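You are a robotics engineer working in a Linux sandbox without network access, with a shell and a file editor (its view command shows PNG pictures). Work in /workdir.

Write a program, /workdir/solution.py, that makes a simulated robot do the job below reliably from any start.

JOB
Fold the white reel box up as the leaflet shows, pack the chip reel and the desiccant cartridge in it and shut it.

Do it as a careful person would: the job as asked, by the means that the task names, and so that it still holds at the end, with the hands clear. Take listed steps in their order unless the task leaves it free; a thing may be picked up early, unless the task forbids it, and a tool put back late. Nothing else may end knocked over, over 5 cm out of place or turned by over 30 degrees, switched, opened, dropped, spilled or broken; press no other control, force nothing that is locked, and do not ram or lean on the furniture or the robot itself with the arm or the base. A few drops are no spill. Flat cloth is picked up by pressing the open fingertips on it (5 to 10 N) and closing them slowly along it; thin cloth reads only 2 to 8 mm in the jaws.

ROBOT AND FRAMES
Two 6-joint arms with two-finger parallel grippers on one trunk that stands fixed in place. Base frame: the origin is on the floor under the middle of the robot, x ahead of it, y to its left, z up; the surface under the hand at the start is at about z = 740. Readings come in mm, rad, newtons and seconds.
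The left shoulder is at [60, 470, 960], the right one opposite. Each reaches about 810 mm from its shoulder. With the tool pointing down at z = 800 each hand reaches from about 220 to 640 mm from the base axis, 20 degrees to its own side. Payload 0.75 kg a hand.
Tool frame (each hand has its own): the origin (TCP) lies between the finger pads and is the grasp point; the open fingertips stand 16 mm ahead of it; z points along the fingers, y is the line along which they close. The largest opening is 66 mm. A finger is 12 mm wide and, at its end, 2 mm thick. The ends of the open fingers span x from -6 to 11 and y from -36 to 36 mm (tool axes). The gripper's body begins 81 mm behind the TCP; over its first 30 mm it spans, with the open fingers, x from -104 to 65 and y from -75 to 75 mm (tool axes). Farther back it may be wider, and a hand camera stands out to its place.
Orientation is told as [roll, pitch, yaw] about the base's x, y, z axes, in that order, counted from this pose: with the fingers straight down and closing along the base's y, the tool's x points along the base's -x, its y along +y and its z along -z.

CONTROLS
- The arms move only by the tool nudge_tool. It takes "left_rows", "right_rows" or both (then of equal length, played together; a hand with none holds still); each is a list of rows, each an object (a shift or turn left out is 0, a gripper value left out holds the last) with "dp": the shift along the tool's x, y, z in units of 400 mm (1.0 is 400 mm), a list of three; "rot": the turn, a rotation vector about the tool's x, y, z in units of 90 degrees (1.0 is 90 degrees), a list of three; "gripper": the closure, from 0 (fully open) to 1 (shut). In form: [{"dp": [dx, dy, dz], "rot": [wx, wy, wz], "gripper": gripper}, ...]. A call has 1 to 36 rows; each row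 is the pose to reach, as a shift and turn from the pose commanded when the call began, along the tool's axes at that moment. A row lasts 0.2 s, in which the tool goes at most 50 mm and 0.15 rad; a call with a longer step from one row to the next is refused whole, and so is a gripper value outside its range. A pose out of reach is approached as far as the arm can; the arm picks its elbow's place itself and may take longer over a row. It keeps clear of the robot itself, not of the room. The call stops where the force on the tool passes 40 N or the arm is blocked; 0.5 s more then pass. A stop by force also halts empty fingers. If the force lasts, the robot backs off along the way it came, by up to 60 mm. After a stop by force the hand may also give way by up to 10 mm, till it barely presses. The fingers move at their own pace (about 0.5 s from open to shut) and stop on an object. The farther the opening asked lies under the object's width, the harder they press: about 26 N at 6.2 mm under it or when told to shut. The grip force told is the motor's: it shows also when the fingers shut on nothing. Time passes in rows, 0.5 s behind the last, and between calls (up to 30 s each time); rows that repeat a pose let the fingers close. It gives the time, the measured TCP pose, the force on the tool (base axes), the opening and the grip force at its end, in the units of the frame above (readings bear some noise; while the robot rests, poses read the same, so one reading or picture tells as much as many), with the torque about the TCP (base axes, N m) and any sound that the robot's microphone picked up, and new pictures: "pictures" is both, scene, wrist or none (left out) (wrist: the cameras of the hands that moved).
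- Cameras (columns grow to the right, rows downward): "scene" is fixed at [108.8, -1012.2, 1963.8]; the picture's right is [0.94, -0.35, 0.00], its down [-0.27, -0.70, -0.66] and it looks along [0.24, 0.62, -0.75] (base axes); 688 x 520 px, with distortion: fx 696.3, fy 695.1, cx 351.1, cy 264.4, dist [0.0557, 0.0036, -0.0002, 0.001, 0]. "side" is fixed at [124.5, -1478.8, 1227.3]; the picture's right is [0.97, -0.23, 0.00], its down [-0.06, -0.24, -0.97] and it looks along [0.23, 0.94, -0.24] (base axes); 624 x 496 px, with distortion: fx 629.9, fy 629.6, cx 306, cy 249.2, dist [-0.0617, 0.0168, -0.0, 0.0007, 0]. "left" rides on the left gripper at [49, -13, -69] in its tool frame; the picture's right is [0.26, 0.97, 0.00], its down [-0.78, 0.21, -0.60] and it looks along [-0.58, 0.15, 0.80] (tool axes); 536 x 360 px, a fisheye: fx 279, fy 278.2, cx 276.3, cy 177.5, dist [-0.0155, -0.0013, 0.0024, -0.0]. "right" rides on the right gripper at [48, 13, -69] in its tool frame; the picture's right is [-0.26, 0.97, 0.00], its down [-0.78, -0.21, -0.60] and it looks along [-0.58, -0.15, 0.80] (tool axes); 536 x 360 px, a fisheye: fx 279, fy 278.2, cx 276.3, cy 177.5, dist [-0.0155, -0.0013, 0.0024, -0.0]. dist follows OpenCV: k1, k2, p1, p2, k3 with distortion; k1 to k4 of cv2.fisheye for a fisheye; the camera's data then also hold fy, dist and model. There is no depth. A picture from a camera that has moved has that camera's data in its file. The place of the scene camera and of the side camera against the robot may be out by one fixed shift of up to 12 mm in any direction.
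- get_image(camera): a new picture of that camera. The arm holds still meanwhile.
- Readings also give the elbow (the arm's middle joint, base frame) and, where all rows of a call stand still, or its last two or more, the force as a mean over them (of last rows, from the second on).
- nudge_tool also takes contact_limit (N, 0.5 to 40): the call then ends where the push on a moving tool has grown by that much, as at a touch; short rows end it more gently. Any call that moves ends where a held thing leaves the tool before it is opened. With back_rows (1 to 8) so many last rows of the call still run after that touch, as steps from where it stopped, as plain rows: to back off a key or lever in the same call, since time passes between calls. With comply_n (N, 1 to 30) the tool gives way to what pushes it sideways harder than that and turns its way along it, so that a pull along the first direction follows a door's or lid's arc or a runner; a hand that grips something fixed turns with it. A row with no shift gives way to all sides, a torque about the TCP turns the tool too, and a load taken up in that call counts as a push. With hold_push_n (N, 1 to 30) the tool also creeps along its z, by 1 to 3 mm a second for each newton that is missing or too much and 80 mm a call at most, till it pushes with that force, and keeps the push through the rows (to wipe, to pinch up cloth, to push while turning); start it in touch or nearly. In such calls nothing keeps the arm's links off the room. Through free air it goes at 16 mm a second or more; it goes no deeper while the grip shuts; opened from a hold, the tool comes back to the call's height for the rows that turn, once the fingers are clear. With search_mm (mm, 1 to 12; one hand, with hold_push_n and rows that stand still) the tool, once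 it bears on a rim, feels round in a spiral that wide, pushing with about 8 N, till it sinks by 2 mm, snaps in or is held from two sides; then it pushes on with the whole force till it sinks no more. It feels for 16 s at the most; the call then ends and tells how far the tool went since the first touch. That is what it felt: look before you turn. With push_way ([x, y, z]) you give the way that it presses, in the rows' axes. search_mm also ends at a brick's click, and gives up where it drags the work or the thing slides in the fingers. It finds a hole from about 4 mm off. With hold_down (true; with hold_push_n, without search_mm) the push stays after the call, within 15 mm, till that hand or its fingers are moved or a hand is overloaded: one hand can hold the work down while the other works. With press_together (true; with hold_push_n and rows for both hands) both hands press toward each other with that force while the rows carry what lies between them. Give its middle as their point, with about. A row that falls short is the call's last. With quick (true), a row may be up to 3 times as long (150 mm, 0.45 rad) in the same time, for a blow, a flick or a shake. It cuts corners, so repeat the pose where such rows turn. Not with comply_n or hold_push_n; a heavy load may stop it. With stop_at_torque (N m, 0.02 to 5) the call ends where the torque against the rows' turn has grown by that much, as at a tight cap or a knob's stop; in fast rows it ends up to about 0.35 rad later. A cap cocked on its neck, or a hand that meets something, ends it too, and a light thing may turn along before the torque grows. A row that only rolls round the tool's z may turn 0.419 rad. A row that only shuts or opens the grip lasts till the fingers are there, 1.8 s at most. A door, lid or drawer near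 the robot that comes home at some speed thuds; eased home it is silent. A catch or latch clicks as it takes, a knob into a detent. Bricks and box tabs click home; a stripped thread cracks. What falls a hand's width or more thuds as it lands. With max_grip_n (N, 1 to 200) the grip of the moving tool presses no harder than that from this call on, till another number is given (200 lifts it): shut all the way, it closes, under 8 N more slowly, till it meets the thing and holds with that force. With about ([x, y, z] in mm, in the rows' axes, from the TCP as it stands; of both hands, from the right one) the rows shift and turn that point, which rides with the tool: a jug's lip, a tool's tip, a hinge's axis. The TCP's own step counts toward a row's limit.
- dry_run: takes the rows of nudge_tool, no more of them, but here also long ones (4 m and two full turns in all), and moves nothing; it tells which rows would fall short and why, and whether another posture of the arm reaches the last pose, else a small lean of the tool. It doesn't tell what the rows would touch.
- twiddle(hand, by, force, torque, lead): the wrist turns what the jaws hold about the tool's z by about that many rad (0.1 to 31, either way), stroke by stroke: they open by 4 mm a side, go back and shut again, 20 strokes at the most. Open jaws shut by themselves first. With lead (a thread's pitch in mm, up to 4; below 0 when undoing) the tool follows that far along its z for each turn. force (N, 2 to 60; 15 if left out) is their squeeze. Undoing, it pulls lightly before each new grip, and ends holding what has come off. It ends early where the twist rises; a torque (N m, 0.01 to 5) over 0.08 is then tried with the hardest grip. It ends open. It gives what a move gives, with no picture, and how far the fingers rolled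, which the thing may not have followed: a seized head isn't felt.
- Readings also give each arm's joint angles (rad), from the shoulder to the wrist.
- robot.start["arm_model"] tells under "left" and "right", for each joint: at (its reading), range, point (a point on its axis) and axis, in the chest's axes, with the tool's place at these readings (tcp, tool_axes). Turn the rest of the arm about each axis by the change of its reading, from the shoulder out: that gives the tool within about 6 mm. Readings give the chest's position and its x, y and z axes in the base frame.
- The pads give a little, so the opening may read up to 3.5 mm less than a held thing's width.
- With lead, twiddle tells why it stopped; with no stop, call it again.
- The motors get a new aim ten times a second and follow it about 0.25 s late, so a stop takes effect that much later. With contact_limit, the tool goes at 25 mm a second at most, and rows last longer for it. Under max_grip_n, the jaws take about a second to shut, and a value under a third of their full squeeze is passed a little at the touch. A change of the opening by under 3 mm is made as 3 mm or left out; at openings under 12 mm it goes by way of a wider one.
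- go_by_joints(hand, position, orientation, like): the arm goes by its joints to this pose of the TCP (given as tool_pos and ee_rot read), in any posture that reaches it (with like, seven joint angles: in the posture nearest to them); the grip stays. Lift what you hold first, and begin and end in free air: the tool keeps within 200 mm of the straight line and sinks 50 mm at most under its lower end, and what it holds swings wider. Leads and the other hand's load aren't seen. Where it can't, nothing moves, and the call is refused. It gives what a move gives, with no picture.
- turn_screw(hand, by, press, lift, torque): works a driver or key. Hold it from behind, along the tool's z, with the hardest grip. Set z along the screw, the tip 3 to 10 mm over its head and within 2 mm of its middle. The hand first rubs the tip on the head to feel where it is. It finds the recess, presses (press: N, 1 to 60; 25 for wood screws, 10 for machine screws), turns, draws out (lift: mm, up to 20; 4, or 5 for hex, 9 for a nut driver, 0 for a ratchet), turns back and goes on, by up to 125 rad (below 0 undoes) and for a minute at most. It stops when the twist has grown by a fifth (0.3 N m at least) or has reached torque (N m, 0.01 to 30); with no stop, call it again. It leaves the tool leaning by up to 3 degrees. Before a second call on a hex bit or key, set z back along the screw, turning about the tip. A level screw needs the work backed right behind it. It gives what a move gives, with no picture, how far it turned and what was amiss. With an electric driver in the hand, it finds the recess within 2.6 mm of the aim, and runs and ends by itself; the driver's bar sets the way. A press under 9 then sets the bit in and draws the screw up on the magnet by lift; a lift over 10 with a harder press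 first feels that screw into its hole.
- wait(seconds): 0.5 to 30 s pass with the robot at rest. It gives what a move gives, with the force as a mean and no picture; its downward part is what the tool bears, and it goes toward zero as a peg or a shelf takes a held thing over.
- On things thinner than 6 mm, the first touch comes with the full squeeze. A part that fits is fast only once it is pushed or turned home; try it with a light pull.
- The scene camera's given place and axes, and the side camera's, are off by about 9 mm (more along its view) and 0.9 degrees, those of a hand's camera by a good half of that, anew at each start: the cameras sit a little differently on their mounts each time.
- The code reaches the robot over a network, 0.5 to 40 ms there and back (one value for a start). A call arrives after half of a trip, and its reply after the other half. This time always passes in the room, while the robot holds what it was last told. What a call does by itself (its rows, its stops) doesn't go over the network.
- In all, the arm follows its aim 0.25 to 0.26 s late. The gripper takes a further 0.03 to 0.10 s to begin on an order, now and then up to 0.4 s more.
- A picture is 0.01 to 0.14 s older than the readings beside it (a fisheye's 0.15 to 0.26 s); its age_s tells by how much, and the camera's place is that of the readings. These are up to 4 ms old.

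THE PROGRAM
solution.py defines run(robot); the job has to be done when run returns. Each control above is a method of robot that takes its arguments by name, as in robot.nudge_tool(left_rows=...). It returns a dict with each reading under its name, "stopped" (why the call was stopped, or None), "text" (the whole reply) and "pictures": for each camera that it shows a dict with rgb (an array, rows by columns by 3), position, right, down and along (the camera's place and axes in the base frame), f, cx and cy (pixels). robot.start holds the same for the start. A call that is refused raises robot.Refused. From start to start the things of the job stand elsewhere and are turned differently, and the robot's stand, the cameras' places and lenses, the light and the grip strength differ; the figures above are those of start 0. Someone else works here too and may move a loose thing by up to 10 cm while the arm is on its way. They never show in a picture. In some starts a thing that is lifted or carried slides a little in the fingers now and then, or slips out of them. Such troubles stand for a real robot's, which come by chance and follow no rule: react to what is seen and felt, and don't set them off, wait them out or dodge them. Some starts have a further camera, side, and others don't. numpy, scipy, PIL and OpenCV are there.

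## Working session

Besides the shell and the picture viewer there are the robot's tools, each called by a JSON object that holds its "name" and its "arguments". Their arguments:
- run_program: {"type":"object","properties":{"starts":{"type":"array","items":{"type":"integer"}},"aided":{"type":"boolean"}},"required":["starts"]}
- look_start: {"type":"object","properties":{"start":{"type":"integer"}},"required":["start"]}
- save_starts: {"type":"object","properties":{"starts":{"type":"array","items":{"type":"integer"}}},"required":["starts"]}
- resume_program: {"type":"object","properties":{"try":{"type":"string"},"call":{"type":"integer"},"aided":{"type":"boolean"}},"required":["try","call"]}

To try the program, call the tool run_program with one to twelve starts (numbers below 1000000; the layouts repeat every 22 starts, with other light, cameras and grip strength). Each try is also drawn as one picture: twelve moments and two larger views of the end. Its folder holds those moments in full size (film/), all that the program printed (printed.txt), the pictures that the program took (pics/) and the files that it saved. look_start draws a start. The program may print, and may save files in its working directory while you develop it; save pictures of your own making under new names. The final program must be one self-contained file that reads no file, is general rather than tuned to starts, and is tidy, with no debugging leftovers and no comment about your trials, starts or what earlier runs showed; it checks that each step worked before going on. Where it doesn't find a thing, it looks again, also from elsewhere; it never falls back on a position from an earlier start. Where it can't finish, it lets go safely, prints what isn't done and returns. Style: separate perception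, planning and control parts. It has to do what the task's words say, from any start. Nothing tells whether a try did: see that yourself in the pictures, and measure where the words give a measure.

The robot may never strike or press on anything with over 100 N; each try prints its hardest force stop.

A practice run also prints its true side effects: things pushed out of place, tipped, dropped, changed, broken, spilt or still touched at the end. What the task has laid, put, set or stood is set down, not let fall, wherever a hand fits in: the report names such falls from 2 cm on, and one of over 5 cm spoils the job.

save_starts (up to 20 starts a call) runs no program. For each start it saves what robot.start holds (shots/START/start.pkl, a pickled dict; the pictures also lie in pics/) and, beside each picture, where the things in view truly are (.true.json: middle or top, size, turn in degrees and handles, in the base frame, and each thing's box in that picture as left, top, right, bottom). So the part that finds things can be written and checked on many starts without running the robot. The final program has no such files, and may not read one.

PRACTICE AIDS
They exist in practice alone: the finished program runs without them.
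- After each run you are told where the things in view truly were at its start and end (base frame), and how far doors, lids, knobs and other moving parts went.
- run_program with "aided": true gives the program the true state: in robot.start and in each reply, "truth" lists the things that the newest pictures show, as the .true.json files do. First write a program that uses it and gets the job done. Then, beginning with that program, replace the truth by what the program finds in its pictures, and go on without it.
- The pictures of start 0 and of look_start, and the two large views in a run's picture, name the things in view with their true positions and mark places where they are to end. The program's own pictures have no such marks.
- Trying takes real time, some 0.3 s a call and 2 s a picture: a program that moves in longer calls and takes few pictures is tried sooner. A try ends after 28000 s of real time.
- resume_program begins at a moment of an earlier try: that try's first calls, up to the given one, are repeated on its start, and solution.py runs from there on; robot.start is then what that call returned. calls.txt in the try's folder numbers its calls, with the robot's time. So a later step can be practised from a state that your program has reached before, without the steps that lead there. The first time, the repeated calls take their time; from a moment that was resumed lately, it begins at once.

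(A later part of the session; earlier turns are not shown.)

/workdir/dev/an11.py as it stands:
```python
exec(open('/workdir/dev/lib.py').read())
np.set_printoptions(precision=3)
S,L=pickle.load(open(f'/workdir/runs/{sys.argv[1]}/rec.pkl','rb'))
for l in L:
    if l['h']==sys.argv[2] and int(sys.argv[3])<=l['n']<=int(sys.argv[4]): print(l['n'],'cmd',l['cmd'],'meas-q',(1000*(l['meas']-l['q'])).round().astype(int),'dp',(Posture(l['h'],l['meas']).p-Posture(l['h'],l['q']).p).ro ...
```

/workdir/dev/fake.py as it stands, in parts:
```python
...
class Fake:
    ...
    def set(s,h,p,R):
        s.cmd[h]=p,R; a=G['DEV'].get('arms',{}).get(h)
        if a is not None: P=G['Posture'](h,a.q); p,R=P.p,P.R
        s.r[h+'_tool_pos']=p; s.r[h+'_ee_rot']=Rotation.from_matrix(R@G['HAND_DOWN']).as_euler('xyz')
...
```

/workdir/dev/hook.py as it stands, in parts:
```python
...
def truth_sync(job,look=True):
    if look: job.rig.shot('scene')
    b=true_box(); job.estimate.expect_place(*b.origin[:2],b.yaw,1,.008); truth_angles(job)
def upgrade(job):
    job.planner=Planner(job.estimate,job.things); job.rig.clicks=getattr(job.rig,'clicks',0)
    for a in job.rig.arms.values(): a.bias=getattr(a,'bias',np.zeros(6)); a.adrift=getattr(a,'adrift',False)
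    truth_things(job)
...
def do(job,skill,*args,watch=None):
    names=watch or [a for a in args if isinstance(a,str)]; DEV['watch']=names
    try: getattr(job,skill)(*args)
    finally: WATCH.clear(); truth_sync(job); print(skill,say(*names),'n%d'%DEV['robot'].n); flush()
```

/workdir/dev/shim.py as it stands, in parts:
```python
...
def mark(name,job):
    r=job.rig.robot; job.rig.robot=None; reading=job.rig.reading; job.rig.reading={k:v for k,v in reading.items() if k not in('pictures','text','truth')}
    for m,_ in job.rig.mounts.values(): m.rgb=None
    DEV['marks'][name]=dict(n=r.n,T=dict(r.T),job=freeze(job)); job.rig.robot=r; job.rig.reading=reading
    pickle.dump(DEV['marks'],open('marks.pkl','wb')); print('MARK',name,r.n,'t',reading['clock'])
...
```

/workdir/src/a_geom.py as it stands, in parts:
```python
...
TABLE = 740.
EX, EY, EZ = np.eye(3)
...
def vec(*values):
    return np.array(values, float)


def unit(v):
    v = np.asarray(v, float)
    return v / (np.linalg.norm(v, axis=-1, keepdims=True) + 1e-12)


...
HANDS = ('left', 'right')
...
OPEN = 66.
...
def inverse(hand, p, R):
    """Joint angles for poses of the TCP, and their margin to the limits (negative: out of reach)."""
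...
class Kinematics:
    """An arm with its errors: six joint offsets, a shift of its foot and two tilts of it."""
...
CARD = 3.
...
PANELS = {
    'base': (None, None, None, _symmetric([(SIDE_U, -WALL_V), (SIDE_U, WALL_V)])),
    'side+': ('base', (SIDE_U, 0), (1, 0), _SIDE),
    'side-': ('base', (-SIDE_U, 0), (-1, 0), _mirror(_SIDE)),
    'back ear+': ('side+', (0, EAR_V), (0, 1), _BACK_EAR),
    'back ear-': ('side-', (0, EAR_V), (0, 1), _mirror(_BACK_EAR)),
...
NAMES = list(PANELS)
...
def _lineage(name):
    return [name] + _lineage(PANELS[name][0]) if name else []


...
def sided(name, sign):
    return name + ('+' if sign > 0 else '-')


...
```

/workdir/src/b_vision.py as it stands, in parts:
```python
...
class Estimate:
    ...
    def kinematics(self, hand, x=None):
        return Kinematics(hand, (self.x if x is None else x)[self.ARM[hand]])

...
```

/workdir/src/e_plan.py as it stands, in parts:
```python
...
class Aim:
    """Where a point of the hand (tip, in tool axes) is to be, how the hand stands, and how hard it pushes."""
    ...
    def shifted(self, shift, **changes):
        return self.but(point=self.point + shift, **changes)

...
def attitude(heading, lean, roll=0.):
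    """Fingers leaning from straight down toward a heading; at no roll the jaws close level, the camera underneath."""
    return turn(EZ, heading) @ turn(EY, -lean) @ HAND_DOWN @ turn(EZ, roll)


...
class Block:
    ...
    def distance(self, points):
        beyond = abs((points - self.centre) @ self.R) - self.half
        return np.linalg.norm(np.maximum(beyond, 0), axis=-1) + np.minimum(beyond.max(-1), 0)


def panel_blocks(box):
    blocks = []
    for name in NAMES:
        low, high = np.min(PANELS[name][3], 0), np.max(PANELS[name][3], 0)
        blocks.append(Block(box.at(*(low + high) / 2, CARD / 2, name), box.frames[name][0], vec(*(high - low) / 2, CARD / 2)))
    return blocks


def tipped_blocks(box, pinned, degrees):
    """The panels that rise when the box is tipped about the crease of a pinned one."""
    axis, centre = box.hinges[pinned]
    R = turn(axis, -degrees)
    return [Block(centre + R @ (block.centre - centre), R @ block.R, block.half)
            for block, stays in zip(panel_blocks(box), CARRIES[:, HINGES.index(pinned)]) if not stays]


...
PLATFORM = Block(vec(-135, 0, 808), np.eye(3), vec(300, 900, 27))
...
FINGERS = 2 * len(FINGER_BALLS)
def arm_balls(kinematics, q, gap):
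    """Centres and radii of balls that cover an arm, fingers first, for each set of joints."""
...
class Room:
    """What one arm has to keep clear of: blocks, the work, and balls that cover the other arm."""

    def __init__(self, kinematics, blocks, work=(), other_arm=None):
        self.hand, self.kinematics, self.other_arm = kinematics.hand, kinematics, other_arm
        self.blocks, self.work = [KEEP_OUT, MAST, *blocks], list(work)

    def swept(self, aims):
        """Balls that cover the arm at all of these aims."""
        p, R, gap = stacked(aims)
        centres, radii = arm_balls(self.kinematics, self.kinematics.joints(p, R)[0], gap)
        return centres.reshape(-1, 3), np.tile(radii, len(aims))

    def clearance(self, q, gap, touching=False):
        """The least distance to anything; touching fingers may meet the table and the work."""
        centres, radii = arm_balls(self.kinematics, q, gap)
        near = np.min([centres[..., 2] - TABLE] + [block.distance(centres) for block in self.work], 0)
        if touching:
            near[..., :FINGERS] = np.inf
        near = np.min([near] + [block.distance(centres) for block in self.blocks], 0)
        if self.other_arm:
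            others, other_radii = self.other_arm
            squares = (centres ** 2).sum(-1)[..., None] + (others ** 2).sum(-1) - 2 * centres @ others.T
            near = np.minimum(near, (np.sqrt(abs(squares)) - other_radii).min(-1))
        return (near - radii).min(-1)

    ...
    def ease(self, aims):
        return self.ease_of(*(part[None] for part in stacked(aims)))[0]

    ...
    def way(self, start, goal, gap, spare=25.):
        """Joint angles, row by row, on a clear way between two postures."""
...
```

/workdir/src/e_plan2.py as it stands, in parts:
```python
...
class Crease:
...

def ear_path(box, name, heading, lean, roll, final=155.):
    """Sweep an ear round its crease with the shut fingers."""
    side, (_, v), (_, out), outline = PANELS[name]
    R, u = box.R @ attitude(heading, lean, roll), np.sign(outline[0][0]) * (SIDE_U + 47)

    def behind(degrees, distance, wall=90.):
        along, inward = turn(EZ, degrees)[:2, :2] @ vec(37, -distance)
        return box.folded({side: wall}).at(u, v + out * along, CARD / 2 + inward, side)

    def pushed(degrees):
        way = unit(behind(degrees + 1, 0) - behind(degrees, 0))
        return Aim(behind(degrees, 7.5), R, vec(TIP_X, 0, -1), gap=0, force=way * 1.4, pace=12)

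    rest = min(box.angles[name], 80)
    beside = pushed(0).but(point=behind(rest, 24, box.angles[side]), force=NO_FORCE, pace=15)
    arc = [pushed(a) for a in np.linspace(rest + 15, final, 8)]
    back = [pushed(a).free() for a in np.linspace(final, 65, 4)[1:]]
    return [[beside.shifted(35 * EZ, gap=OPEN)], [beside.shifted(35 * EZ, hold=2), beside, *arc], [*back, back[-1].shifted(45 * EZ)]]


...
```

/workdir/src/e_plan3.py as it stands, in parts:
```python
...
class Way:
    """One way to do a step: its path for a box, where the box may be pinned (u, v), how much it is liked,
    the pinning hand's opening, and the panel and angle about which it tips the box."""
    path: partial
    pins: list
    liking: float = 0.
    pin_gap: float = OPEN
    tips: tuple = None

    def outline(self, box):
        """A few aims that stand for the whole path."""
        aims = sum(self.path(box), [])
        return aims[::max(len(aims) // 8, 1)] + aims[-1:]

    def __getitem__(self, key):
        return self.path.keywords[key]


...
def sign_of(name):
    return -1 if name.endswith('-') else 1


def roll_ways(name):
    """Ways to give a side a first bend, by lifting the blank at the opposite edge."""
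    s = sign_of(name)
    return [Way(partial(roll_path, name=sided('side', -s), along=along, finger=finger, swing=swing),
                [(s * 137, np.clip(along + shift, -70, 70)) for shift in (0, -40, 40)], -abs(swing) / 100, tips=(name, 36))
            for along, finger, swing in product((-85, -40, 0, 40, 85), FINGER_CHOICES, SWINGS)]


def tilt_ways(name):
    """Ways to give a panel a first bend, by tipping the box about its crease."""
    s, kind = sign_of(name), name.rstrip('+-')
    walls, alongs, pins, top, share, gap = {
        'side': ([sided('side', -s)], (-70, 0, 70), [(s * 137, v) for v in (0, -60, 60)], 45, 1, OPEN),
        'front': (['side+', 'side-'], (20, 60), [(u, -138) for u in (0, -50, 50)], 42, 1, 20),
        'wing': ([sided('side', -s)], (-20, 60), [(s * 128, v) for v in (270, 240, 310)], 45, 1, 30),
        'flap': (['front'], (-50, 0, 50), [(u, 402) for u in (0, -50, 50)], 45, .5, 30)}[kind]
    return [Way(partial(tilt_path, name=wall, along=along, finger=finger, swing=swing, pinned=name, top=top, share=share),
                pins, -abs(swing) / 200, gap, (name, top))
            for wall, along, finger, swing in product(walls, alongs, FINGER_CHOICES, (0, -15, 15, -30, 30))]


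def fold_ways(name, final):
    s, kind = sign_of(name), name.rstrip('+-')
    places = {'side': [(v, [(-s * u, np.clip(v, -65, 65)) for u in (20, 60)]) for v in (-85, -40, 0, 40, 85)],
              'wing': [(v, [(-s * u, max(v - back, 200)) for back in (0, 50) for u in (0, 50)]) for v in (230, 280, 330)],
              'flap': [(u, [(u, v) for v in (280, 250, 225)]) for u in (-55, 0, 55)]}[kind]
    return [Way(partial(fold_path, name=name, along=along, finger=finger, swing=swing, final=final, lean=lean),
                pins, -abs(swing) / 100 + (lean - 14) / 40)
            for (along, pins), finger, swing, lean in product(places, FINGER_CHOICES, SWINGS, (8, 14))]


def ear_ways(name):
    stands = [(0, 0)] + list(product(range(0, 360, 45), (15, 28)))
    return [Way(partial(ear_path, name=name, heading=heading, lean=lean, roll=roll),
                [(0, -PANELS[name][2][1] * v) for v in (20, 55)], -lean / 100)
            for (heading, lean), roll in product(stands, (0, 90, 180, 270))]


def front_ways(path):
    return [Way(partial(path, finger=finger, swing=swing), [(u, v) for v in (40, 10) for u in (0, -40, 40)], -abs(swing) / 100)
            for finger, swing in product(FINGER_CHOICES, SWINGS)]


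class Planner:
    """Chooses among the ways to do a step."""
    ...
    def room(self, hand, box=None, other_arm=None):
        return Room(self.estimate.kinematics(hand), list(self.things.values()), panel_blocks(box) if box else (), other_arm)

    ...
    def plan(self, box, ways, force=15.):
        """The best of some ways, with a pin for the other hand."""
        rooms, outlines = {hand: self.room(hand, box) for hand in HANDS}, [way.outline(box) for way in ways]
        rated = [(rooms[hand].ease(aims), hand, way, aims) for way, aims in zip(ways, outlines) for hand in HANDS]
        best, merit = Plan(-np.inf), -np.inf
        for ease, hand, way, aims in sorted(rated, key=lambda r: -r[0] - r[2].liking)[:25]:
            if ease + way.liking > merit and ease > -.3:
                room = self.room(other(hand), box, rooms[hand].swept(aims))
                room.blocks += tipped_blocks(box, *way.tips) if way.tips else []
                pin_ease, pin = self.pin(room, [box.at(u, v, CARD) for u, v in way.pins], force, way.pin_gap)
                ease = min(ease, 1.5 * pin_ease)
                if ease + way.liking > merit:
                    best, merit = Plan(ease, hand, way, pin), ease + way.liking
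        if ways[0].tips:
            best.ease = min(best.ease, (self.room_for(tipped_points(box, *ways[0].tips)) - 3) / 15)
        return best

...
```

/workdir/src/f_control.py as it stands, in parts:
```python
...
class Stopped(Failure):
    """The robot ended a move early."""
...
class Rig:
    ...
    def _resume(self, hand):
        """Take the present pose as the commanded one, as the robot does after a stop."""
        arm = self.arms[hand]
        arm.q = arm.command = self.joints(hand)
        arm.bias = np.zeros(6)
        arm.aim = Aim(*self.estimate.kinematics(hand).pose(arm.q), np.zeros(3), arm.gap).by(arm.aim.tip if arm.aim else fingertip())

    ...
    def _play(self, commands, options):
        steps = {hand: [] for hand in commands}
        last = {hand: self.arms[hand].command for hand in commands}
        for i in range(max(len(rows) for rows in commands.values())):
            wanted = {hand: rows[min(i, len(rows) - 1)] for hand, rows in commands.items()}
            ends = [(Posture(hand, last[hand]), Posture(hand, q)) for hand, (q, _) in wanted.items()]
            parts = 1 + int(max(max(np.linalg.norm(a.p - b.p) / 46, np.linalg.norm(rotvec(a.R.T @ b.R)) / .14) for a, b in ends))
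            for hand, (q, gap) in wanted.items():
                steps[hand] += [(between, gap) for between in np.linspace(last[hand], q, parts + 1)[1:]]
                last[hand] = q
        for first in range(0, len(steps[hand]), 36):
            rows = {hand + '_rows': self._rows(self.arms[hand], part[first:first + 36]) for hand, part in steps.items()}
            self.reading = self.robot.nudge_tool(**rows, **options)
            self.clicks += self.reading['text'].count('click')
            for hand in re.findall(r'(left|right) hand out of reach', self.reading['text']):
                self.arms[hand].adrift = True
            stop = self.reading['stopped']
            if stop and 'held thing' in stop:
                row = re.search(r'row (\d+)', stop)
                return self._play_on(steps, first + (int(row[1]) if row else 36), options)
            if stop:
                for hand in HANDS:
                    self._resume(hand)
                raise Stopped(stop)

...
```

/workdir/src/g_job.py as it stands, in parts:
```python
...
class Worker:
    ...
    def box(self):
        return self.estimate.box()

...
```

View /workdir/runs/040_start17/film.png

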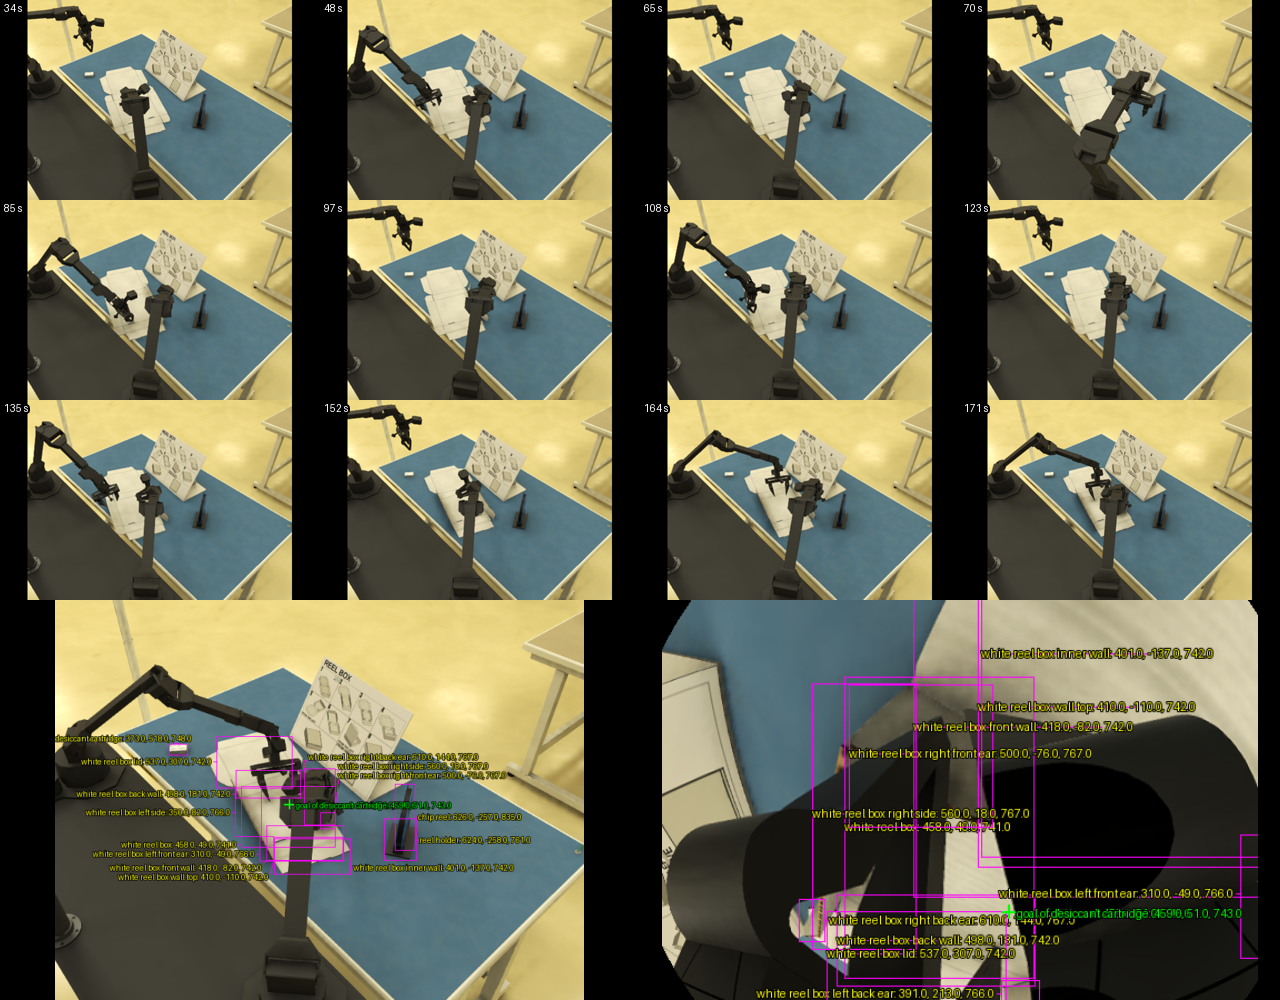

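```bash
cd /workdir; python3 - <<'E'
s=open('src/e_plan.py').read()
s=s.replace('''def tipped_blocks(box''','''def raised_blocks(box, but=()):
    """The panels that stand up from the table, leaving out some and all that they carry."""
    return [block for name, block in zip(NAMES, panel_blocks(box))
            if block.centre[2] > TABLE + 6 and not set(_lineage(name)) & set(but)]


def tipped_blocks(box''')
s=s.replace('''        """The least distance to anything; touching fingers may meet the table and the work."""
        centres, radii = arm_balls(self.kinematics, q, gap)
        near = np.min([centres[..., 2] - TABLE] + [block.distance(centres) for block in self.work], 0)
        if touching:
            near[..., :FINGERS] = np.inf
        near = np.min([near] + [block.distance(centres) for block in self.blocks], 0)
''','''        """The least distance to anything; touching fingers may meet the table and come close to the work."""
        centres, radii = arm_balls(self.kinematics, q, gap)
        fingers = touching * (np.arange(len(radii)) < FINGERS)
        near = np.min([centres[..., 2] - TABLE - CARD + 99 * fingers] + [block.distance(centres) + 10 * fingers for block in self.work]
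                      + [block.distance(centres) for block in self.blocks], 0)
''')
open('src/e_plan.py','w').write(s)
s=open('src/e_plan3.py').read()
s=s.replace('''    the pinning hand's opening, and the panel and angle about which it tips the box."""
    path: partial
    pins: list
''','''    the pinning hand's opening, and the panel and angle about which it tips the box."""
    path: partial
    touches: tuple
    pins: list
''').replace('its path for a box, where the box','its path for a box, the panels it touches, where the box')
s=s.replace("finger=finger, swing=swing),\n                [(s * 137","finger=finger, swing=swing), (sided('side', -s),),\n                [(s * 137")
s=s.replace("share=share),\n                pins,","share=share),\n                (wall,), pins,")
s=s.replace("lean=lean),\n                pins,","lean=lean),\n                (name,), pins,")
s=s.replace("lean=lean, roll=roll),\n","lean=lean, roll=roll), (PANELS[name][0],),\n")
s=s.replace("Way(partial(path, finger=finger, swing=swing), [(u, v)","Way(partial(path, finger=finger, swing=swing), ('front', 'front ear+', 'front ear-'),\n                [(u, v)")
s=s.replace('''other_arm=None):
        return Room(self.estimate.kinematics(hand), list(self.things.values()), panel_blocks(box) if box else (), other_arm)''','''other_arm=None, touches=()):
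        return Room(self.estimate.kinematics(hand), list(self.things.values()), raised_blocks(box, touches) if box else (), other_arm)''')
s=s.replace('''        rooms, outlines = {hand: self.room(hand, box) for hand in HANDS}, [way.outline(box) for way in ways]
        rated = [(rooms[hand].ease(aims), hand, way, aims) for way, aims in zip(ways, outlines) for hand in HANDS]
''','''        rooms = {key: self.room(key[0], box, touches=key[1]) for key in product(HANDS, {way.touches for way in ways})}
        outlines = [way.outline(box) for way in ways]
        rated = [(rooms[hand, way.touches].ease(aims), hand, way, aims) for way, aims in zip(ways, outlines) for hand in HANDS]
''').replace("rooms[hand].swept(aims)","rooms[hand, way.touches].swept(aims)")
open('src/e_plan3.py','w').write(s)
s=open('src/e_plan2.py').read()
s=s.replace("@ vec(37, -distance)","@ vec(np.interp(degrees, (45, 100, 130), (41, 28, 33)), -distance)")
s=s.replace('''        way = unit(behind(degrees + 1, 0) - behind(degrees, 0))
''','''        way = unit(behind(degrees, 0) - behind(degrees, 1))
''')
s=s.replace('"""Sweep an ear round its crease with the shut fingers."""','"""Sweep an ear round its crease with the shut fingers, which slide toward the crease to keep the ear off the slots."""')
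open('src/e_plan2.py','w').write(s)
E
cat > dev/x1.py <<'E'
def trial(robot,job):
    upgrade(job); truth_sync(job)
    do(job,'tilt','side-',watch=['side-','side+']); do(job,'fold','side-',155,watch=['side-','front ear-']); mark('sides',job)
    for n in('front ear+','front ear-','back ear+','back ear-'): do(job,'sweep_ear',n,watch=[n,PANELS[n][0]])
    mark('ears',job); W=['front','top','inner','side+','side-']
    do(job,'tilt','front',watch=W); mark('tilted',job); do(job,'work_front',curl_path,watch=W); mark('curled',job)
    do(job,'work_front',tuck_path,watch=W+['front ear+','front ear-']); mark('tray',job)
E
cat dev/fake.py; dev/mk "pre hook x1" 040_start17 one
```

```text
# a stand-in robot without physics: checks that a trial runs and plans
import sys,pickle,json,types,os,time,numpy as np
src=open('/workdir/solution.py').read(); m=types.ModuleType('sol'); sys.modules['sol']=m; G=m.__dict__; exec(compile(src,'solution.py','exec'),G)
from scipy.spatial.transform import Rotation
os.chdir('/tmp')
class Fake:
    Refused=RuntimeError
    def __init__(s,k):
        s.start=pickle.load(open(f'/workdir/shots/{k}/start.pkl','rb')); T={}
        for c in s.start['pictures']:
            for t in json.load(open(f'/workdir/shots/{k}/pics/000_{c}.true.json'))['things']: T[t['name']]=t
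        s.start['truth']=list(T.values()); s.start['text']=''
        if 'STATE' in G:
            st=pickle.loads(G['base64'].b64decode(G['STATE'])); s.start.update(G['thaw'](st['job'],{}).rig.reading); s.start['truth']=[]
        s.r=dict(s.start); s.cmd={h:s.pose(h) for h in('left','right')}
    def pose(s,h): return np.array(s.r[h+'_tool_pos']),Rotation.from_euler('xyz',s.r[h+'_ee_rot']).as_matrix()@G['HAND_DOWN']
    def set(s,h,p,R):
        s.cmd[h]=p,R; a=G['DEV'].get('arms',{}).get(h)
        if a is not None: P=G['Posture'](h,a.q); p,R=P.p,P.R
        s.r[h+'_tool_pos']=p; s.r[h+'_ee_rot']=Rotation.from_matrix(R@G['HAND_DOWN']).as_euler('xyz')
    def go_by_joints(s,hand,position,orientation): s.set(hand,np.array(position),Rotation.from_euler('xyz',orientation).as_matrix()@G['HAND_DOWN']); return dict(s.r)
    def nudge_tool(s,**k):
        for h in('left','right'):
            if h+'_rows' in k:
                r=k[h+'_rows'][-1]; p,R=s.cmd[h]; s.set(h,p+R@r['dp']*400,R@Rotation.from_rotvec(np.array(r['rot'])*np.pi/2).as_matrix()); n=len(k[h+'_rows'])
                for r in k[h+'_rows']:
                    if 'gripper' in r: s.r[h+'_gripper_width']=66*(1-r['gripper'])
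        s.r['clock']=round(s.r['clock']+.2*n+.5,1); return dict(s.r)
    def get_image(s,camera): return dict(s.r)
    def wait(s,seconds): return dict(s.r)
i0=G['Rig']._play
def play(s,c,o): G['DEV']['arms']=s.arms; i0(s,c,o)
G['Rig']._play=play; G['Rig'].move=G['_move0']
G['Estimate'].update=lambda s,*a,**k:G['Fit'](np.zeros(99,int),np.ones(99,bool))
G['Rig'].shot=lambda s,*a,**k:None
G['truth_sync']=lambda *a,**k:None; G['say']=lambda *a:' '.join(a); G['DEV']['fake']=True
t=time.time(); G['run'](Fake(int(sys.argv[1]))); print('cpu %.0f s'%(time.time()-t))
call 52
```

{"name": "resume_program", "arguments": {"try": "040_start17", "call": 52, "aided": true}}

```text
start 17: the program ran to its end; ended at 196 s after 41 calls; force stops 1, the hardest at 40 N; side effects: ship box left front ear is still touched; picture: runs/041_start17/film.png
truly, at the start (base frame, mm): white reel box middle [413.0, 61.0, 741.0], turned -21.0 degrees; chip reel middle [626.0, -257.0, 835.0], turned 32.0 degrees; white reel box inside top [414.0, 63.0, 743.0], turned -21.0 degrees; desiccant cartridge middle [373.0, 518.0, 748.0], turned 145.0 degrees; white reel box left back ear middle [339.0, 236.0, 741.0], turned to 0.0 degrees (shut 90.0, open 0.0); white reel box back wall middle [462.0, 189.0, 741.0], turned to -0.0 degrees (shut 90.0, open 0.0); white reel box left side middle [290.0, 108.0, 741.0], turned to 0.0 degrees (shut 90.0, open 0.0); white reel box left lid wing middle [396.0, 360.0, 741.0], turned to 0.0 degrees (shut 90.0, open 0.0); white reel box lid middle [509.0, 312.0, 741.0], turned to 0.0 degrees (shut 90.0, open 0.0); white reel box right back ear middle [585.0, 142.0, 741.0], turned to 0.0 degrees (shut 90.0, open 0.0); white reel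 box right side middle [537.0, 14.0, 741.0], turned to 0.0 degrees (shut 90.0, open 0.0); white reel box left front ear middle [241.0, -20.0, 741.0], turned to -0.0 degrees (shut 90.0, open 0.0); white reel box right lid wing middle [625.0, 272.0, 741.0], turned to 0.0 degrees (shut 90.0, open 0.0); white reel box front wall middle [364.0, -67.0, 741.0], turned to -0.0 degrees (shut 90.0, open 0.0); white reel box lid flap middle [555.0, 432.0, 741.0], turned to 0.0 degrees (shut 90.0, open 0.0); white reel box wall top middle [354.0, -94.0, 741.0], turned to -0.0 degrees (shut 90.0, open 0.0)
truly, at the end (base frame, mm): white reel box middle [428.0, 69.0, 743.0], turned -22.0 degrees; chip reel middle [626.0, -257.0, 835.0], turned 32.0 degrees; white reel box inside top [429.0, 71.0, 744.0], turned -22.0 degrees; desiccant cartridge middle [373.0, 518.0, 748.0], turned 145.0 degrees; white reel box left front ear middle [292.0, -22.0, 767.0], turned to 20.2 degrees (shut 90.0, open 0.0); white reel box back wall middle [480.0, 196.0, 742.0], turned to 0.5 degrees (shut 90.0, open 0.0); white reel box left side middle [334.0, 108.0, 768.0], turned to 101.9 degrees (shut 90.0, open 0.0); white reel box front wall middle [376.0, -58.0, 743.0], turned to -2.8 degrees (shut 90.0, open 0.0); white reel box right side middle [530.0, 28.0, 768.0], turned to 82.0 degrees (shut 90.0, open 0.0); white reel box wall top middle [365.0, -85.0, 741.0], turned to 2.2 degrees (shut 90.0, open 0.0); white reel box left back ear middle [376.0, 236.0, 768.0], turned to -20.9 degrees (shut 90.0, open 0.0); white reel box inner wall middle [355.0, -111.0, 742.0], turned to 0.8 degrees (shut 90.0, open 0.0); white reel box right back ear middle [593.0, 146.0, 765.0], turned to -30.1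 degrees (shut 90.0, open 0.0); white reel box right front ear middle [461.0, -66.0, 773.0], turned to 79.9 degrees (shut 90.0, open 0.0); white reel box lid middle [530.0, 319.0, 742.0], turned to -0.0 degrees (shut 90.0, open 0.0); white reel box right lid wing middle [644.0, 276.0, 742.0], turned to 1.3 degrees (shut 90.0, open 0.0)
truly, parts that move: white reel box left back ear turns from 90 (shut) to 0 (open) degrees: 0 at the start, -40.9 to 0.1 on the way, -20.9 at the end; white reel box back wall turns from 90 (shut) to 0 (open) degrees: -0 at the start, -0 to 13.2 on the way, 0.5 at the end; white reel box left side turns from 90 (shut) to 0 (open) degrees: 0 at the start, 0 to 150.9 on the way, 101.9 at the end; white reel box left lid wing turns from 90 (shut) to 0 (open) degrees: 0 at the start, 0 to 4.2 on the way, 1.4 at the end; white reel box lid turns from 90 (shut) to 0 (open) degrees: 0 at the start, 0 to 4.7 on the way, -0 at the end; white reel box right back ear turns from 90 (shut) to 0 (open) degrees: 0 at the start, -51.8 to 0.1 on the way, -30.1 at the end; white reel box right side turns from 90 (shut) to 0 (open) degrees: 0 at the start, 0 to 154.2 on the way, 82 at the end; white reel box left front ear turns from 90 (shut) to 0 (open) degrees: -0 at the start, -41 to 20.2 on the way, 20.2 at the end
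tilt [412 57 y-22 side-=9.1 side+=81.3?] n64
   0.46 right nside+ a-70 f-1 s15 | (1,-1,-1)-0/88 | (8,-4,-6)40/92 t42 | (1,-2,-1)1/81 t1
fold [412 55 y-22 side-=78.7 front ear-=-20.9?] n77
   0.39 left nside- a0 f1 s0 l8 | (3,-4,-0)95/0 | (0,-4,1)132/-0 | (-2,-3,5)145/-19 | (0,-3,1)151/-41 | (3,-0,-1)79/-21
MARK sides 77 t 155.7
sweep_ear [412 55 y-22 front ear+=80.0 side+=80.9?] n87
   0.97 right nfront ear+ h90 l15 r0 | (5,-1,-0)159/81 | (1,-0,0)80/81
sweep_ear [428 69 y-22 TILT1 z743 front ear-=20.2 side-=101.9] n93
   0.37 right nfront ear- h180 l28 r0 | (0,0,0)20/102 t1
move_both:1315 < move:1301 < sweep_ear:1534 < do:1666 < trial:1671 <run_path>.Stopped: stopped in row 23 (right hand): the force on the tool passed its limit at 40 N (the readings are from after the stop); the commanded pose is now the measured one
```

```bash
cd /workdir; python3 - <<'E'
s=open('src/e_plan2.py').read()
s=s.replace("np.interp(degrees, (45, 100, 130), (41, 28, 33))","np.interp(degrees, (15, 100, 130), (48, 28, 33))")
s=s.replace("""    return [[beside.shifted(35 * EZ, gap=OPEN)], [beside.shifted(35 * EZ, hold=2), beside, *arc], [*back, back[-1].shifted(45 * EZ)]]""",
"""    return [[beside.shifted(35 * EZ, gap=OPEN)], [beside.shifted(35 * EZ, hold=2), beside, *arc[:4]], arc[4:6], arc[6:],
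            [*back, back[-1].shifted(45 * EZ)]]""")
open('src/e_plan2.py','w').write(s)
s=open('src/e_plan3.py').read()
a=s.index('def ear_ways'); b=s.index('def front_ways')
s=s[:a]+'''def ear_ways(name):
    """Fingers that overhang the ear as they begin to push would tip the side inward, and jam the ear on the card."""
    inward, ways = unit(vec(-sign_of(name), -.3 * PANELS[name][2][1], 0)), []
    for (heading, lean), roll in product([(0, 0), *product(range(0, 360, 45), (13, 26))], (0, 90, 180, 270)):
        x, _, z = inward @ attitude(heading, lean, roll)
        overhang = np.interp(x, (-1, 0, 1), (18, 21, 11)) - np.degrees(np.arcsin(z))
        if overhang < 36:
            ways.append(Way(partial(ear_path, name=name, heading=heading, lean=lean, roll=roll), (PANELS[name][0],),
                            [(0, -PANELS[name][2][1] * v) for v in (20, 55)], -lean / 200 - max(overhang - 10, 0) / 60))
    return ways


'''+s[b:]
open('src/e_plan3.py','w').write(s)
E
cat > dev/x1.py <<'E'
def trial(robot,job):
    upgrade(job); truth_sync(job)
    for n in('front ear-','back ear+','back ear-','front ear+'): do(job,'sweep_ear',n,watch=[n,PANELS[n][0]])
    mark('ears',job); W=['front','top','inner','side+','side-']
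    do(job,'tilt','front',watch=W); mark('tilted',job); do(job,'work_front',curl_path,watch=W); mark('curled',job)
    do(job,'work_front',tuck_path,watch=W+['front ear+','front ear-']); mark('tray',job)
E
dev/mk "pre hook x1" 041_start17 sides; python3 dev/fake.py 17
```

```text
call 77
sweep_ear front ear- side- n87
   0.14 right nfront ear- h270 l13 r90
sweep_ear back ear+ side+ n97
   0.38 left nback ear+ h315 l26 r270
sweep_ear back ear- side- n107
   0.98 left nback ear- h225 l13 r90
sweep_ear front ear+ side+ n117
   1.00 right nfront ear+ h90 l13 r270
MARK ears 117 t 257.1
tilt front top inner side+ side- n126
   0.58 left nside- a60 f1 s0
MARK tilted 126 t 280.8
work_front front top inner side+ side- n135
   0.55 right f-1 s-12
MARK curled 135 t 307.9
work_front front top inner side+ side- front ear+ front ear- n146
   0.34 right f1 s12
MARK tray 146 t 337.2
cpu 5 s
```

{"name": "resume_program", "arguments": {"try": "041_start17", "call": 77, "aided": true}}

```text
start 17: the program ran to its end; ended at 329 s after 79 calls; force stops 1, the hardest at 40 N; side effects: ship box is still touched; ship box front is still touched; ship box inner is still touched; picture: runs/042_start17/film.png
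truly, at the start (base frame, mm): white reel box middle [413.0, 61.0, 741.0], turned -21.0 degrees; chip reel middle [626.0, -257.0, 835.0], turned 32.0 degrees; white reel box inside top [414.0, 63.0, 743.0], turned -21.0 degrees; desiccant cartridge middle [373.0, 518.0, 748.0], turned 145.0 degrees; white reel box left back ear middle [339.0, 236.0, 741.0], turned to 0.0 degrees (shut 90.0, open 0.0); white reel box back wall middle [462.0, 189.0, 741.0], turned to -0.0 degrees (shut 90.0, open 0.0); white reel box left side middle [290.0, 108.0, 741.0], turned to 0.0 degrees (shut 90.0, open 0.0); white reel box left lid wing middle [396.0, 360.0, 741.0], turned to 0.0 degrees (shut 90.0, open 0.0); white reel box lid middle [509.0, 312.0, 741.0], turned to 0.0 degrees (shut 90.0, open 0.0); white reel box right back ear middle [585.0, 142.0, 741.0], turned to 0.0 degrees (shut 90.0, open 0.0); white reel box right side middle [537.0, 14.0, 741.0], turned to 0.0 degrees (shut 90.0, open 0.0); white reel box left front ear middle [241.0, -20.0, 741.0], turned to -0.0 degrees (shut 90.0, open 0.0); white reel box right lid wing middle [625.0, 272.0, 741.0], turned to 0.0 degrees (shut 90.0, open 0.0); white reel box front wall middle [364.0, -67.0, 741.0], turned to -0.0 degrees (shut 90.0, open 0.0); white reel box lid flap middle [555.0, 432.0, 741.0], turned to 0.0 degrees (shut 90.0, open 0.0); white reel box wall top middle [354.0, -94.0, 741.0], turned to -0.0 degrees (shut 90.0, open 0.0)
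truly, at the end (base frame, mm): white reel box middle [412.0, 54.0, 741.0], turned -22.0 degrees; chip reel middle [626.0, -257.0, 835.0], turned 32.0 degrees; white reel box inside top [413.0, 56.0, 743.0], turned -22.0 degrees; desiccant cartridge middle [373.0, 518.0, 748.0], turned 145.0 degrees; white reel box wall top middle [373.0, -45.0, 795.0], turned to 42.4 degrees (shut 90.0, open 0.0); white reel box inner wall middle [383.0, -19.0, 798.0], turned to 43.4 degrees (shut 90.0, open 0.0); white reel box front wall middle [372.0, -48.0, 767.0], turned to 93.0 degrees (shut 90.0, open 0.0); white reel box right front ear middle [453.0, -68.0, 771.0], turned to 109.5 degrees (shut 90.0, open 0.0); white reel box back wall middle [462.0, 182.0, 741.0], turned to 0.0 degrees (shut 90.0, open 0.0); white reel box right back ear middle [531.0, 129.0, 771.0], turned to 79.2 degrees (shut 90.0, open 0.0); white reel box left back ear middle [373.0, 196.0, 774.0], turned to 71.9 degrees (shut 90.0, open 0.0); white reel box right side middle [515.0, 14.0, 767.0], turned to 80.9 degrees (shut 90.0, open 0.0); white reel box left side middle [306.0, 96.0, 766.0], turned to 72.3 degrees (shut 90.0, open 0.0); white reel box left front ear middle [243.0, -22.0, 761.0], turned to -33.6 degrees (shut 90.0, open 0.0); white reel box lid middle [511.0, 305.0, 742.0], turned to -0.0 degrees (shut 90.0, open 0.0); white reel box right lid wing middle [626.0, 263.0, 742.0], turned to 1.3 degrees (shut 90.0, open 0.0)
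truly, parts that move: white reel box left back ear turns from 90 (shut) to 0 (open) degrees: 0 at the start, -40.9 to 144.5 on the way, 71.9 at the end; white reel box back wall turns from 90 (shut) to 0 (open) degrees: -0 at the start, -5.8 to 13.2 on the way, 0 at the end; white reel box left side turns from 90 (shut) to 0 (open) degrees: 0 at the start, 0 to 150.9 on the way, 72.3 at the end; white reel box left lid wing turns from 90 (shut) to 0 (open) degrees: 0 at the start, 0 to 4.2 on the way, 1.4 at the end; white reel box lid turns from 90 (shut) to 0 (open) degrees: 0 at the start, -2.6 to 4.7 on the way, -0 at the end; white reel box right back ear turns from 90 (shut) to 0 (open) degrees: 0 at the start, -31.2 to 158 on the way, 79.2 at the end; white reel box right side turns from 90 (shut) to 0 (open) degrees: 0 at the start, 0 to 92.3 on the way, 80.9 at the end; white reel box left front ear turns from 90 (shut) to 0 (open) degrees: -0 at the start, -46.6 to -0 on the way, -33.6 at the end
sweep_ear [412 55 y-22 front ear-=-20.9? side-=78.7] n91
   0.14 right nfront ear- h270 l13 r90 | <ached as far as the arm can: row 7 (row 7: the arm would meet the robot's body; short by 9> | (-76,-14,-0)-21/79 | (-82,-16,-3)-21/79 | (-86,-17,-5)-21/79 | (-77,-16,-1)-21/79
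sweep_ear [412 55 y-22 back ear+=79.3 side+=80.5?] n103
   0.38 left nback ear+ h315 l26 r270 | (-1,1,0)61/89 | (0,-0,0)115/85 | (1,1,1)158/80 | (1,2,2)79/80
sweep_ear [412 55 y-22 back ear-=71.9 side-=74.0] n115
   0.98 left nback ear- h225 l13 r90 | (2,0,2)71/87 | (-1,-2,0)116/86 | (-2,0,2)144/77 | (1,1,-2)72/74
sweep_ear [412 55 y-22 front ear+=76.8 side+=74.8?] n127
   1.00 right nfront ear+ h90 l13 r270 | (0,1,1)68/92 | (3,0,2)117/88 | (4,-1,0)153/77 | (4,-2,2)77/75
MARK ears 127 t 260.6
tilt [412 55 y-21 front=8.4 top=1.3 inner=0.2 side+=74.8? side-=78.9] n138
   0.58 left nside- a60 f1 s0 | (-1,-0,0)-0/0/-0/75/89 | (1,8,-2)33/5/0/75/94 t38 | (-0,-1,0)2/1/0/75/79 t2
MARK tilted 138 t 286.5
work_front [412 54 y-21 front=50.9 top=25.1 inner=3.5 side+=76.0? side-=72.8] n149
   0.56 right f-1 s-12 | (2,1,8)98/54/17/76/73 | (1,0,-0)51/25/4/76/73
MARK curled 149 t 314.4
work_front [412 54 y-22 front=93.0 top=42.4 inner=43.4 side+=80.9 side-=72.3 front ear+=109.5 front ear-=-33.6] n156
   0.83 right f1 s12 | (1,-3,9)94/42/41/80/72/110/-34 g53 | (0,0,0)93/42/44/81/72/110/-34 g59
move_both:1321 < move:1307 < work_front:1547 < do:1672 < trial:1679 <run_path>.Stopped: stopped in row 4 (right hand): the force on the tool passed its limit at 40 N (the readings are from after the stop); the commanded pose is now the measured one
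```

```bash
cd /workdir; grep -E "^#|out of reach" runs/042_start17/texts.txt | sed -n 1,16p | cut -c1-250; python3 dev/an11.py 042_start17 right 78 90 | cut -c1-150; cat > /tmp/a.py <<'E'
exec(open('/workdir/dev/lib.py').read())
D=pickle.load(open('runs/039_start17/dry.pkl','rb')); K={h:Kinematics(h,np.zeros(11)) for h in HANDS}
for P,t in D:
    m=re.search(r'(left|right) hand would fall short.*?\(row (\d+): ([^;]*); short by ([\d.]+)',t)
    if not m or len(P)>1 or 'body' not in m[3]: continue
    i=int(m[2])-1; h=m[1]; p,R=P[h][i]; a,ra=arm_balls(K[h],inverse(h,p,R)[0],66.); d=PLATFORM.distance(a)-ra; j=d.argmin(); print('%d:%d(%d,%d,%d)'%(j,d[j]+3,*a[j]),end=' ')
E
python3 /tmp/a.py
```

```text
#78 get_image {'camera': 'scene'}
#79 nudge_tool {'left_rows': 14}
#80 nudge_tool {'right_rows': 20}
#81 nudge_tool {'left_rows': 5}
#82 get_image {'camera': 'right'}
#83 nudge_tool {'right_rows': 17}
right hand out of reach, approached as far as the arm can: row 7 (row 7: the arm would meet the robot's body; short by 9.0 mm and 0.0 rad)
#84 nudge_tool {'right_rows': 4}
#85 nudge_tool {'right_rows': 4}
#86 nudge_tool {'right_rows': 5}
#87 nudge_tool {'left_rows': 3}
#88 nudge_tool {'left_rows': 14}
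#89 nudge_tool {'right_rows': 19}
#90 go_by_joints {'hand': 'right', 'position': 3, 'orientation': 3}
#91 get_image {'camera': 'scene'}
#92 nudge_tool {'right_rows': 14}
80 cmd [ 1.195  0.7    1.325  0.047  1.329 -1.565] meas-q [ -1   9 -13   0   3  -1] dp [ 1.2  2.4 -1.2] F [-3.7, -9.9, 2.4] M [-0.21, 0.09, -0.04]
83 cmd [ 1.071  0.839  1.159  0.015  1.353 -1.673] meas-q [144 -51 102  34 -49 128] dp [-75.7  16.    0.1] F [0.4, -0.7, 3.3] M [-0.24, 0.2, 0.0]
84 cmd [ 1.082  0.939  0.959  0.023  1.453 -1.673] meas-q [149 -60 131  34 -65 131] dp [-82.2  16.4  -2.9] F [-3.4, -12.3, 1.7] M [0.22, -0.21, 0.0]
85 cmd [ 1.108  1.057  0.724  0.033  1.575 -1.655] meas-q [147 -70 160  40 -80 124] dp [-85.7  17.   -5. ] F [-4.4, -15.5, 2.4] M [0.22, -0.17, 0.08]
86 cmd [ 1.073  0.74   1.128  0.019  1.46  -1.676] meas-q [143 -53 106  38 -40 134] dp [-77.1  14.3  -0.7] F [0.0, 1.3, -4.7] M [0.29, -0.04, -0.01]
89 cmd [ 0.427 -0.33   1.86   0.041  1.429 -0.002] meas-q [ 263 -173  129  -51   47  257] dp [-77.4  23.    2.3] F [4.9, 3.7, 1.8] M [0.27, -0.18, 0.0
10:-1(183,248,841) 10:10(195,-79,845) 19:4(202,3,854) 17:-5(132,205,858) 8:7(181,130,835) 11:9(197,169,836) 12:5(189,17,839) 9:8(183,229,848) 16:-8(172,44,846) 3:1(175,-50,846) 10:10(196,258,836) 10:7(193,219,840) 5:12(200,88,828) 4:0(185,90,830) 16:-7(179,258,833) 3:1(178,100,841) 4:8(193,-56,842) 6:8(175,61,835) 10:0(185,263,840) 10:1(187,301,836) 17:8(200,165,845) 2:4(178,27,837) 17:15(209,300,810) 17:6(135,157,870) 5:14(201,107,840) 16:3(153,64,860) 12:11(195,188,830) 5:12(200,256,832) 17:6(136,117,870) 10:10(192,-19,848) 12:10(190,83,850) 16:-11(145,88,845) 4:16(202,113,843) 12:8(192,129,839) 17:4(188,103,858) 16:5(152,270,862) 16:10(194,-13,846) 2:3(177,138,833) 9:6(183,-8,843) 16:4(132,-52,861) 9:5(184,142,837) 10:-2(178,104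,846) 11:13(201,169,833) 9:4(182,196,837) 13:10(193,168,843) 12:5(179,38,854) 
```

```bash
cd /workdir; python3 - <<'E'
s=open('src/f_control.py').read()
s=s.replace("""            for hand in re.findall(r'(left|right) hand out of reach', self.reading['text']):
                self.arms[hand].adrift = True
            stop = self.reading['stopped']
""","""            stop, short = self.reading['stopped'], 'out of reach' in self.reading['text']
""")
s=s.replace("""            if stop:
                for hand in HANDS:
                    self._resume(hand)
                raise Stopped(stop)""","""            if stop or short:
                for hand in HANDS:
                    self._resume(hand)
                raise Stopped(stop or 'a pose was out of reach')""")
s=s.replace("        arm.bias = np.zeros(6)\n        arm.aim = Aim(*self","        arm.bias, arm.adrift = np.zeros(6), True\n        arm.aim = Aim(*self")
open('src/f_control.py','w').write(s)
s=open('src/e_plan2.py').read()
s=s.replace("[beside.shifted(35 * EZ, hold=2), beside, *arc[:4]]","[beside.shifted(35 * EZ, hold=1)], [beside, *arc[:4]]").replace("final=155.):","final=143.):")
open('src/e_plan2.py','w').write(s)
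E
cat > dev/x1.py <<'E'
def trial(robot,job):
    upgrade(job); truth_sync(job)
    for f in(155,155,160): do(job,'fold','side+',f,watch=['side+','front ear+'])
    mark('one',job); do(job,'drag',vec(435,20,np.radians(-12)),watch=['side+'])
    do(job,'tilt','side-',watch=['side-','side+']); do(job,'fold','side-',159,watch=['side-','front ear-']); mark('sides',job)
    for n in('front ear-','back ear+','back ear-','front ear+'): do(job,'sweep_ear',n,watch=[n,PANELS[n][0]])
    mark('ears',job); W=['front','top','inner','side+','side-']
    do(job,'tilt','front',watch=W); mark('tilted',job); do(job,'work_front',curl_path,watch=W+['front ear+','front ear-']); mark('curled',job)
E
dev/mk "pre hook x1" 040_start17 one; python3 dev/fake.py 17 | grep -v MARK
```

```text
call 52
fold side+ front ear+ n61
   0.89 right nside+ a-85 f1 s12 l14
fold side+ front ear+ n70
   0.89 right nside+ a-85 f1 s12 l14
fold side+ front ear+ n79
   0.93 right nside+ a-85 f1 s12 l14
drag side+ n84
tilt side- side+ n93
   0.54 right nside+ a-70 f-1 s15
fold side- front ear- n103
   0.41 left nside- a40 f1 s0 l14
sweep_ear front ear- side- n114
   0.93 right nfront ear- h315 l13 r0
sweep_ear back ear+ side+ n125
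   0.40 left nback ear+ h315 l26 r270
sweep_ear back ear- side- n136
   0.99 left nback ear- h45 l26 r0
sweep_ear front ear+ side+ n147
   0.73 right nfront ear+ h90 l13 r270
tilt front top inner side+ side- n156
   0.44 left nside- a60 f-1 s15
work_front front top inner side+ side- front ear+ front ear- n165
   0.32 right f-1 s0
cpu 7 s
```

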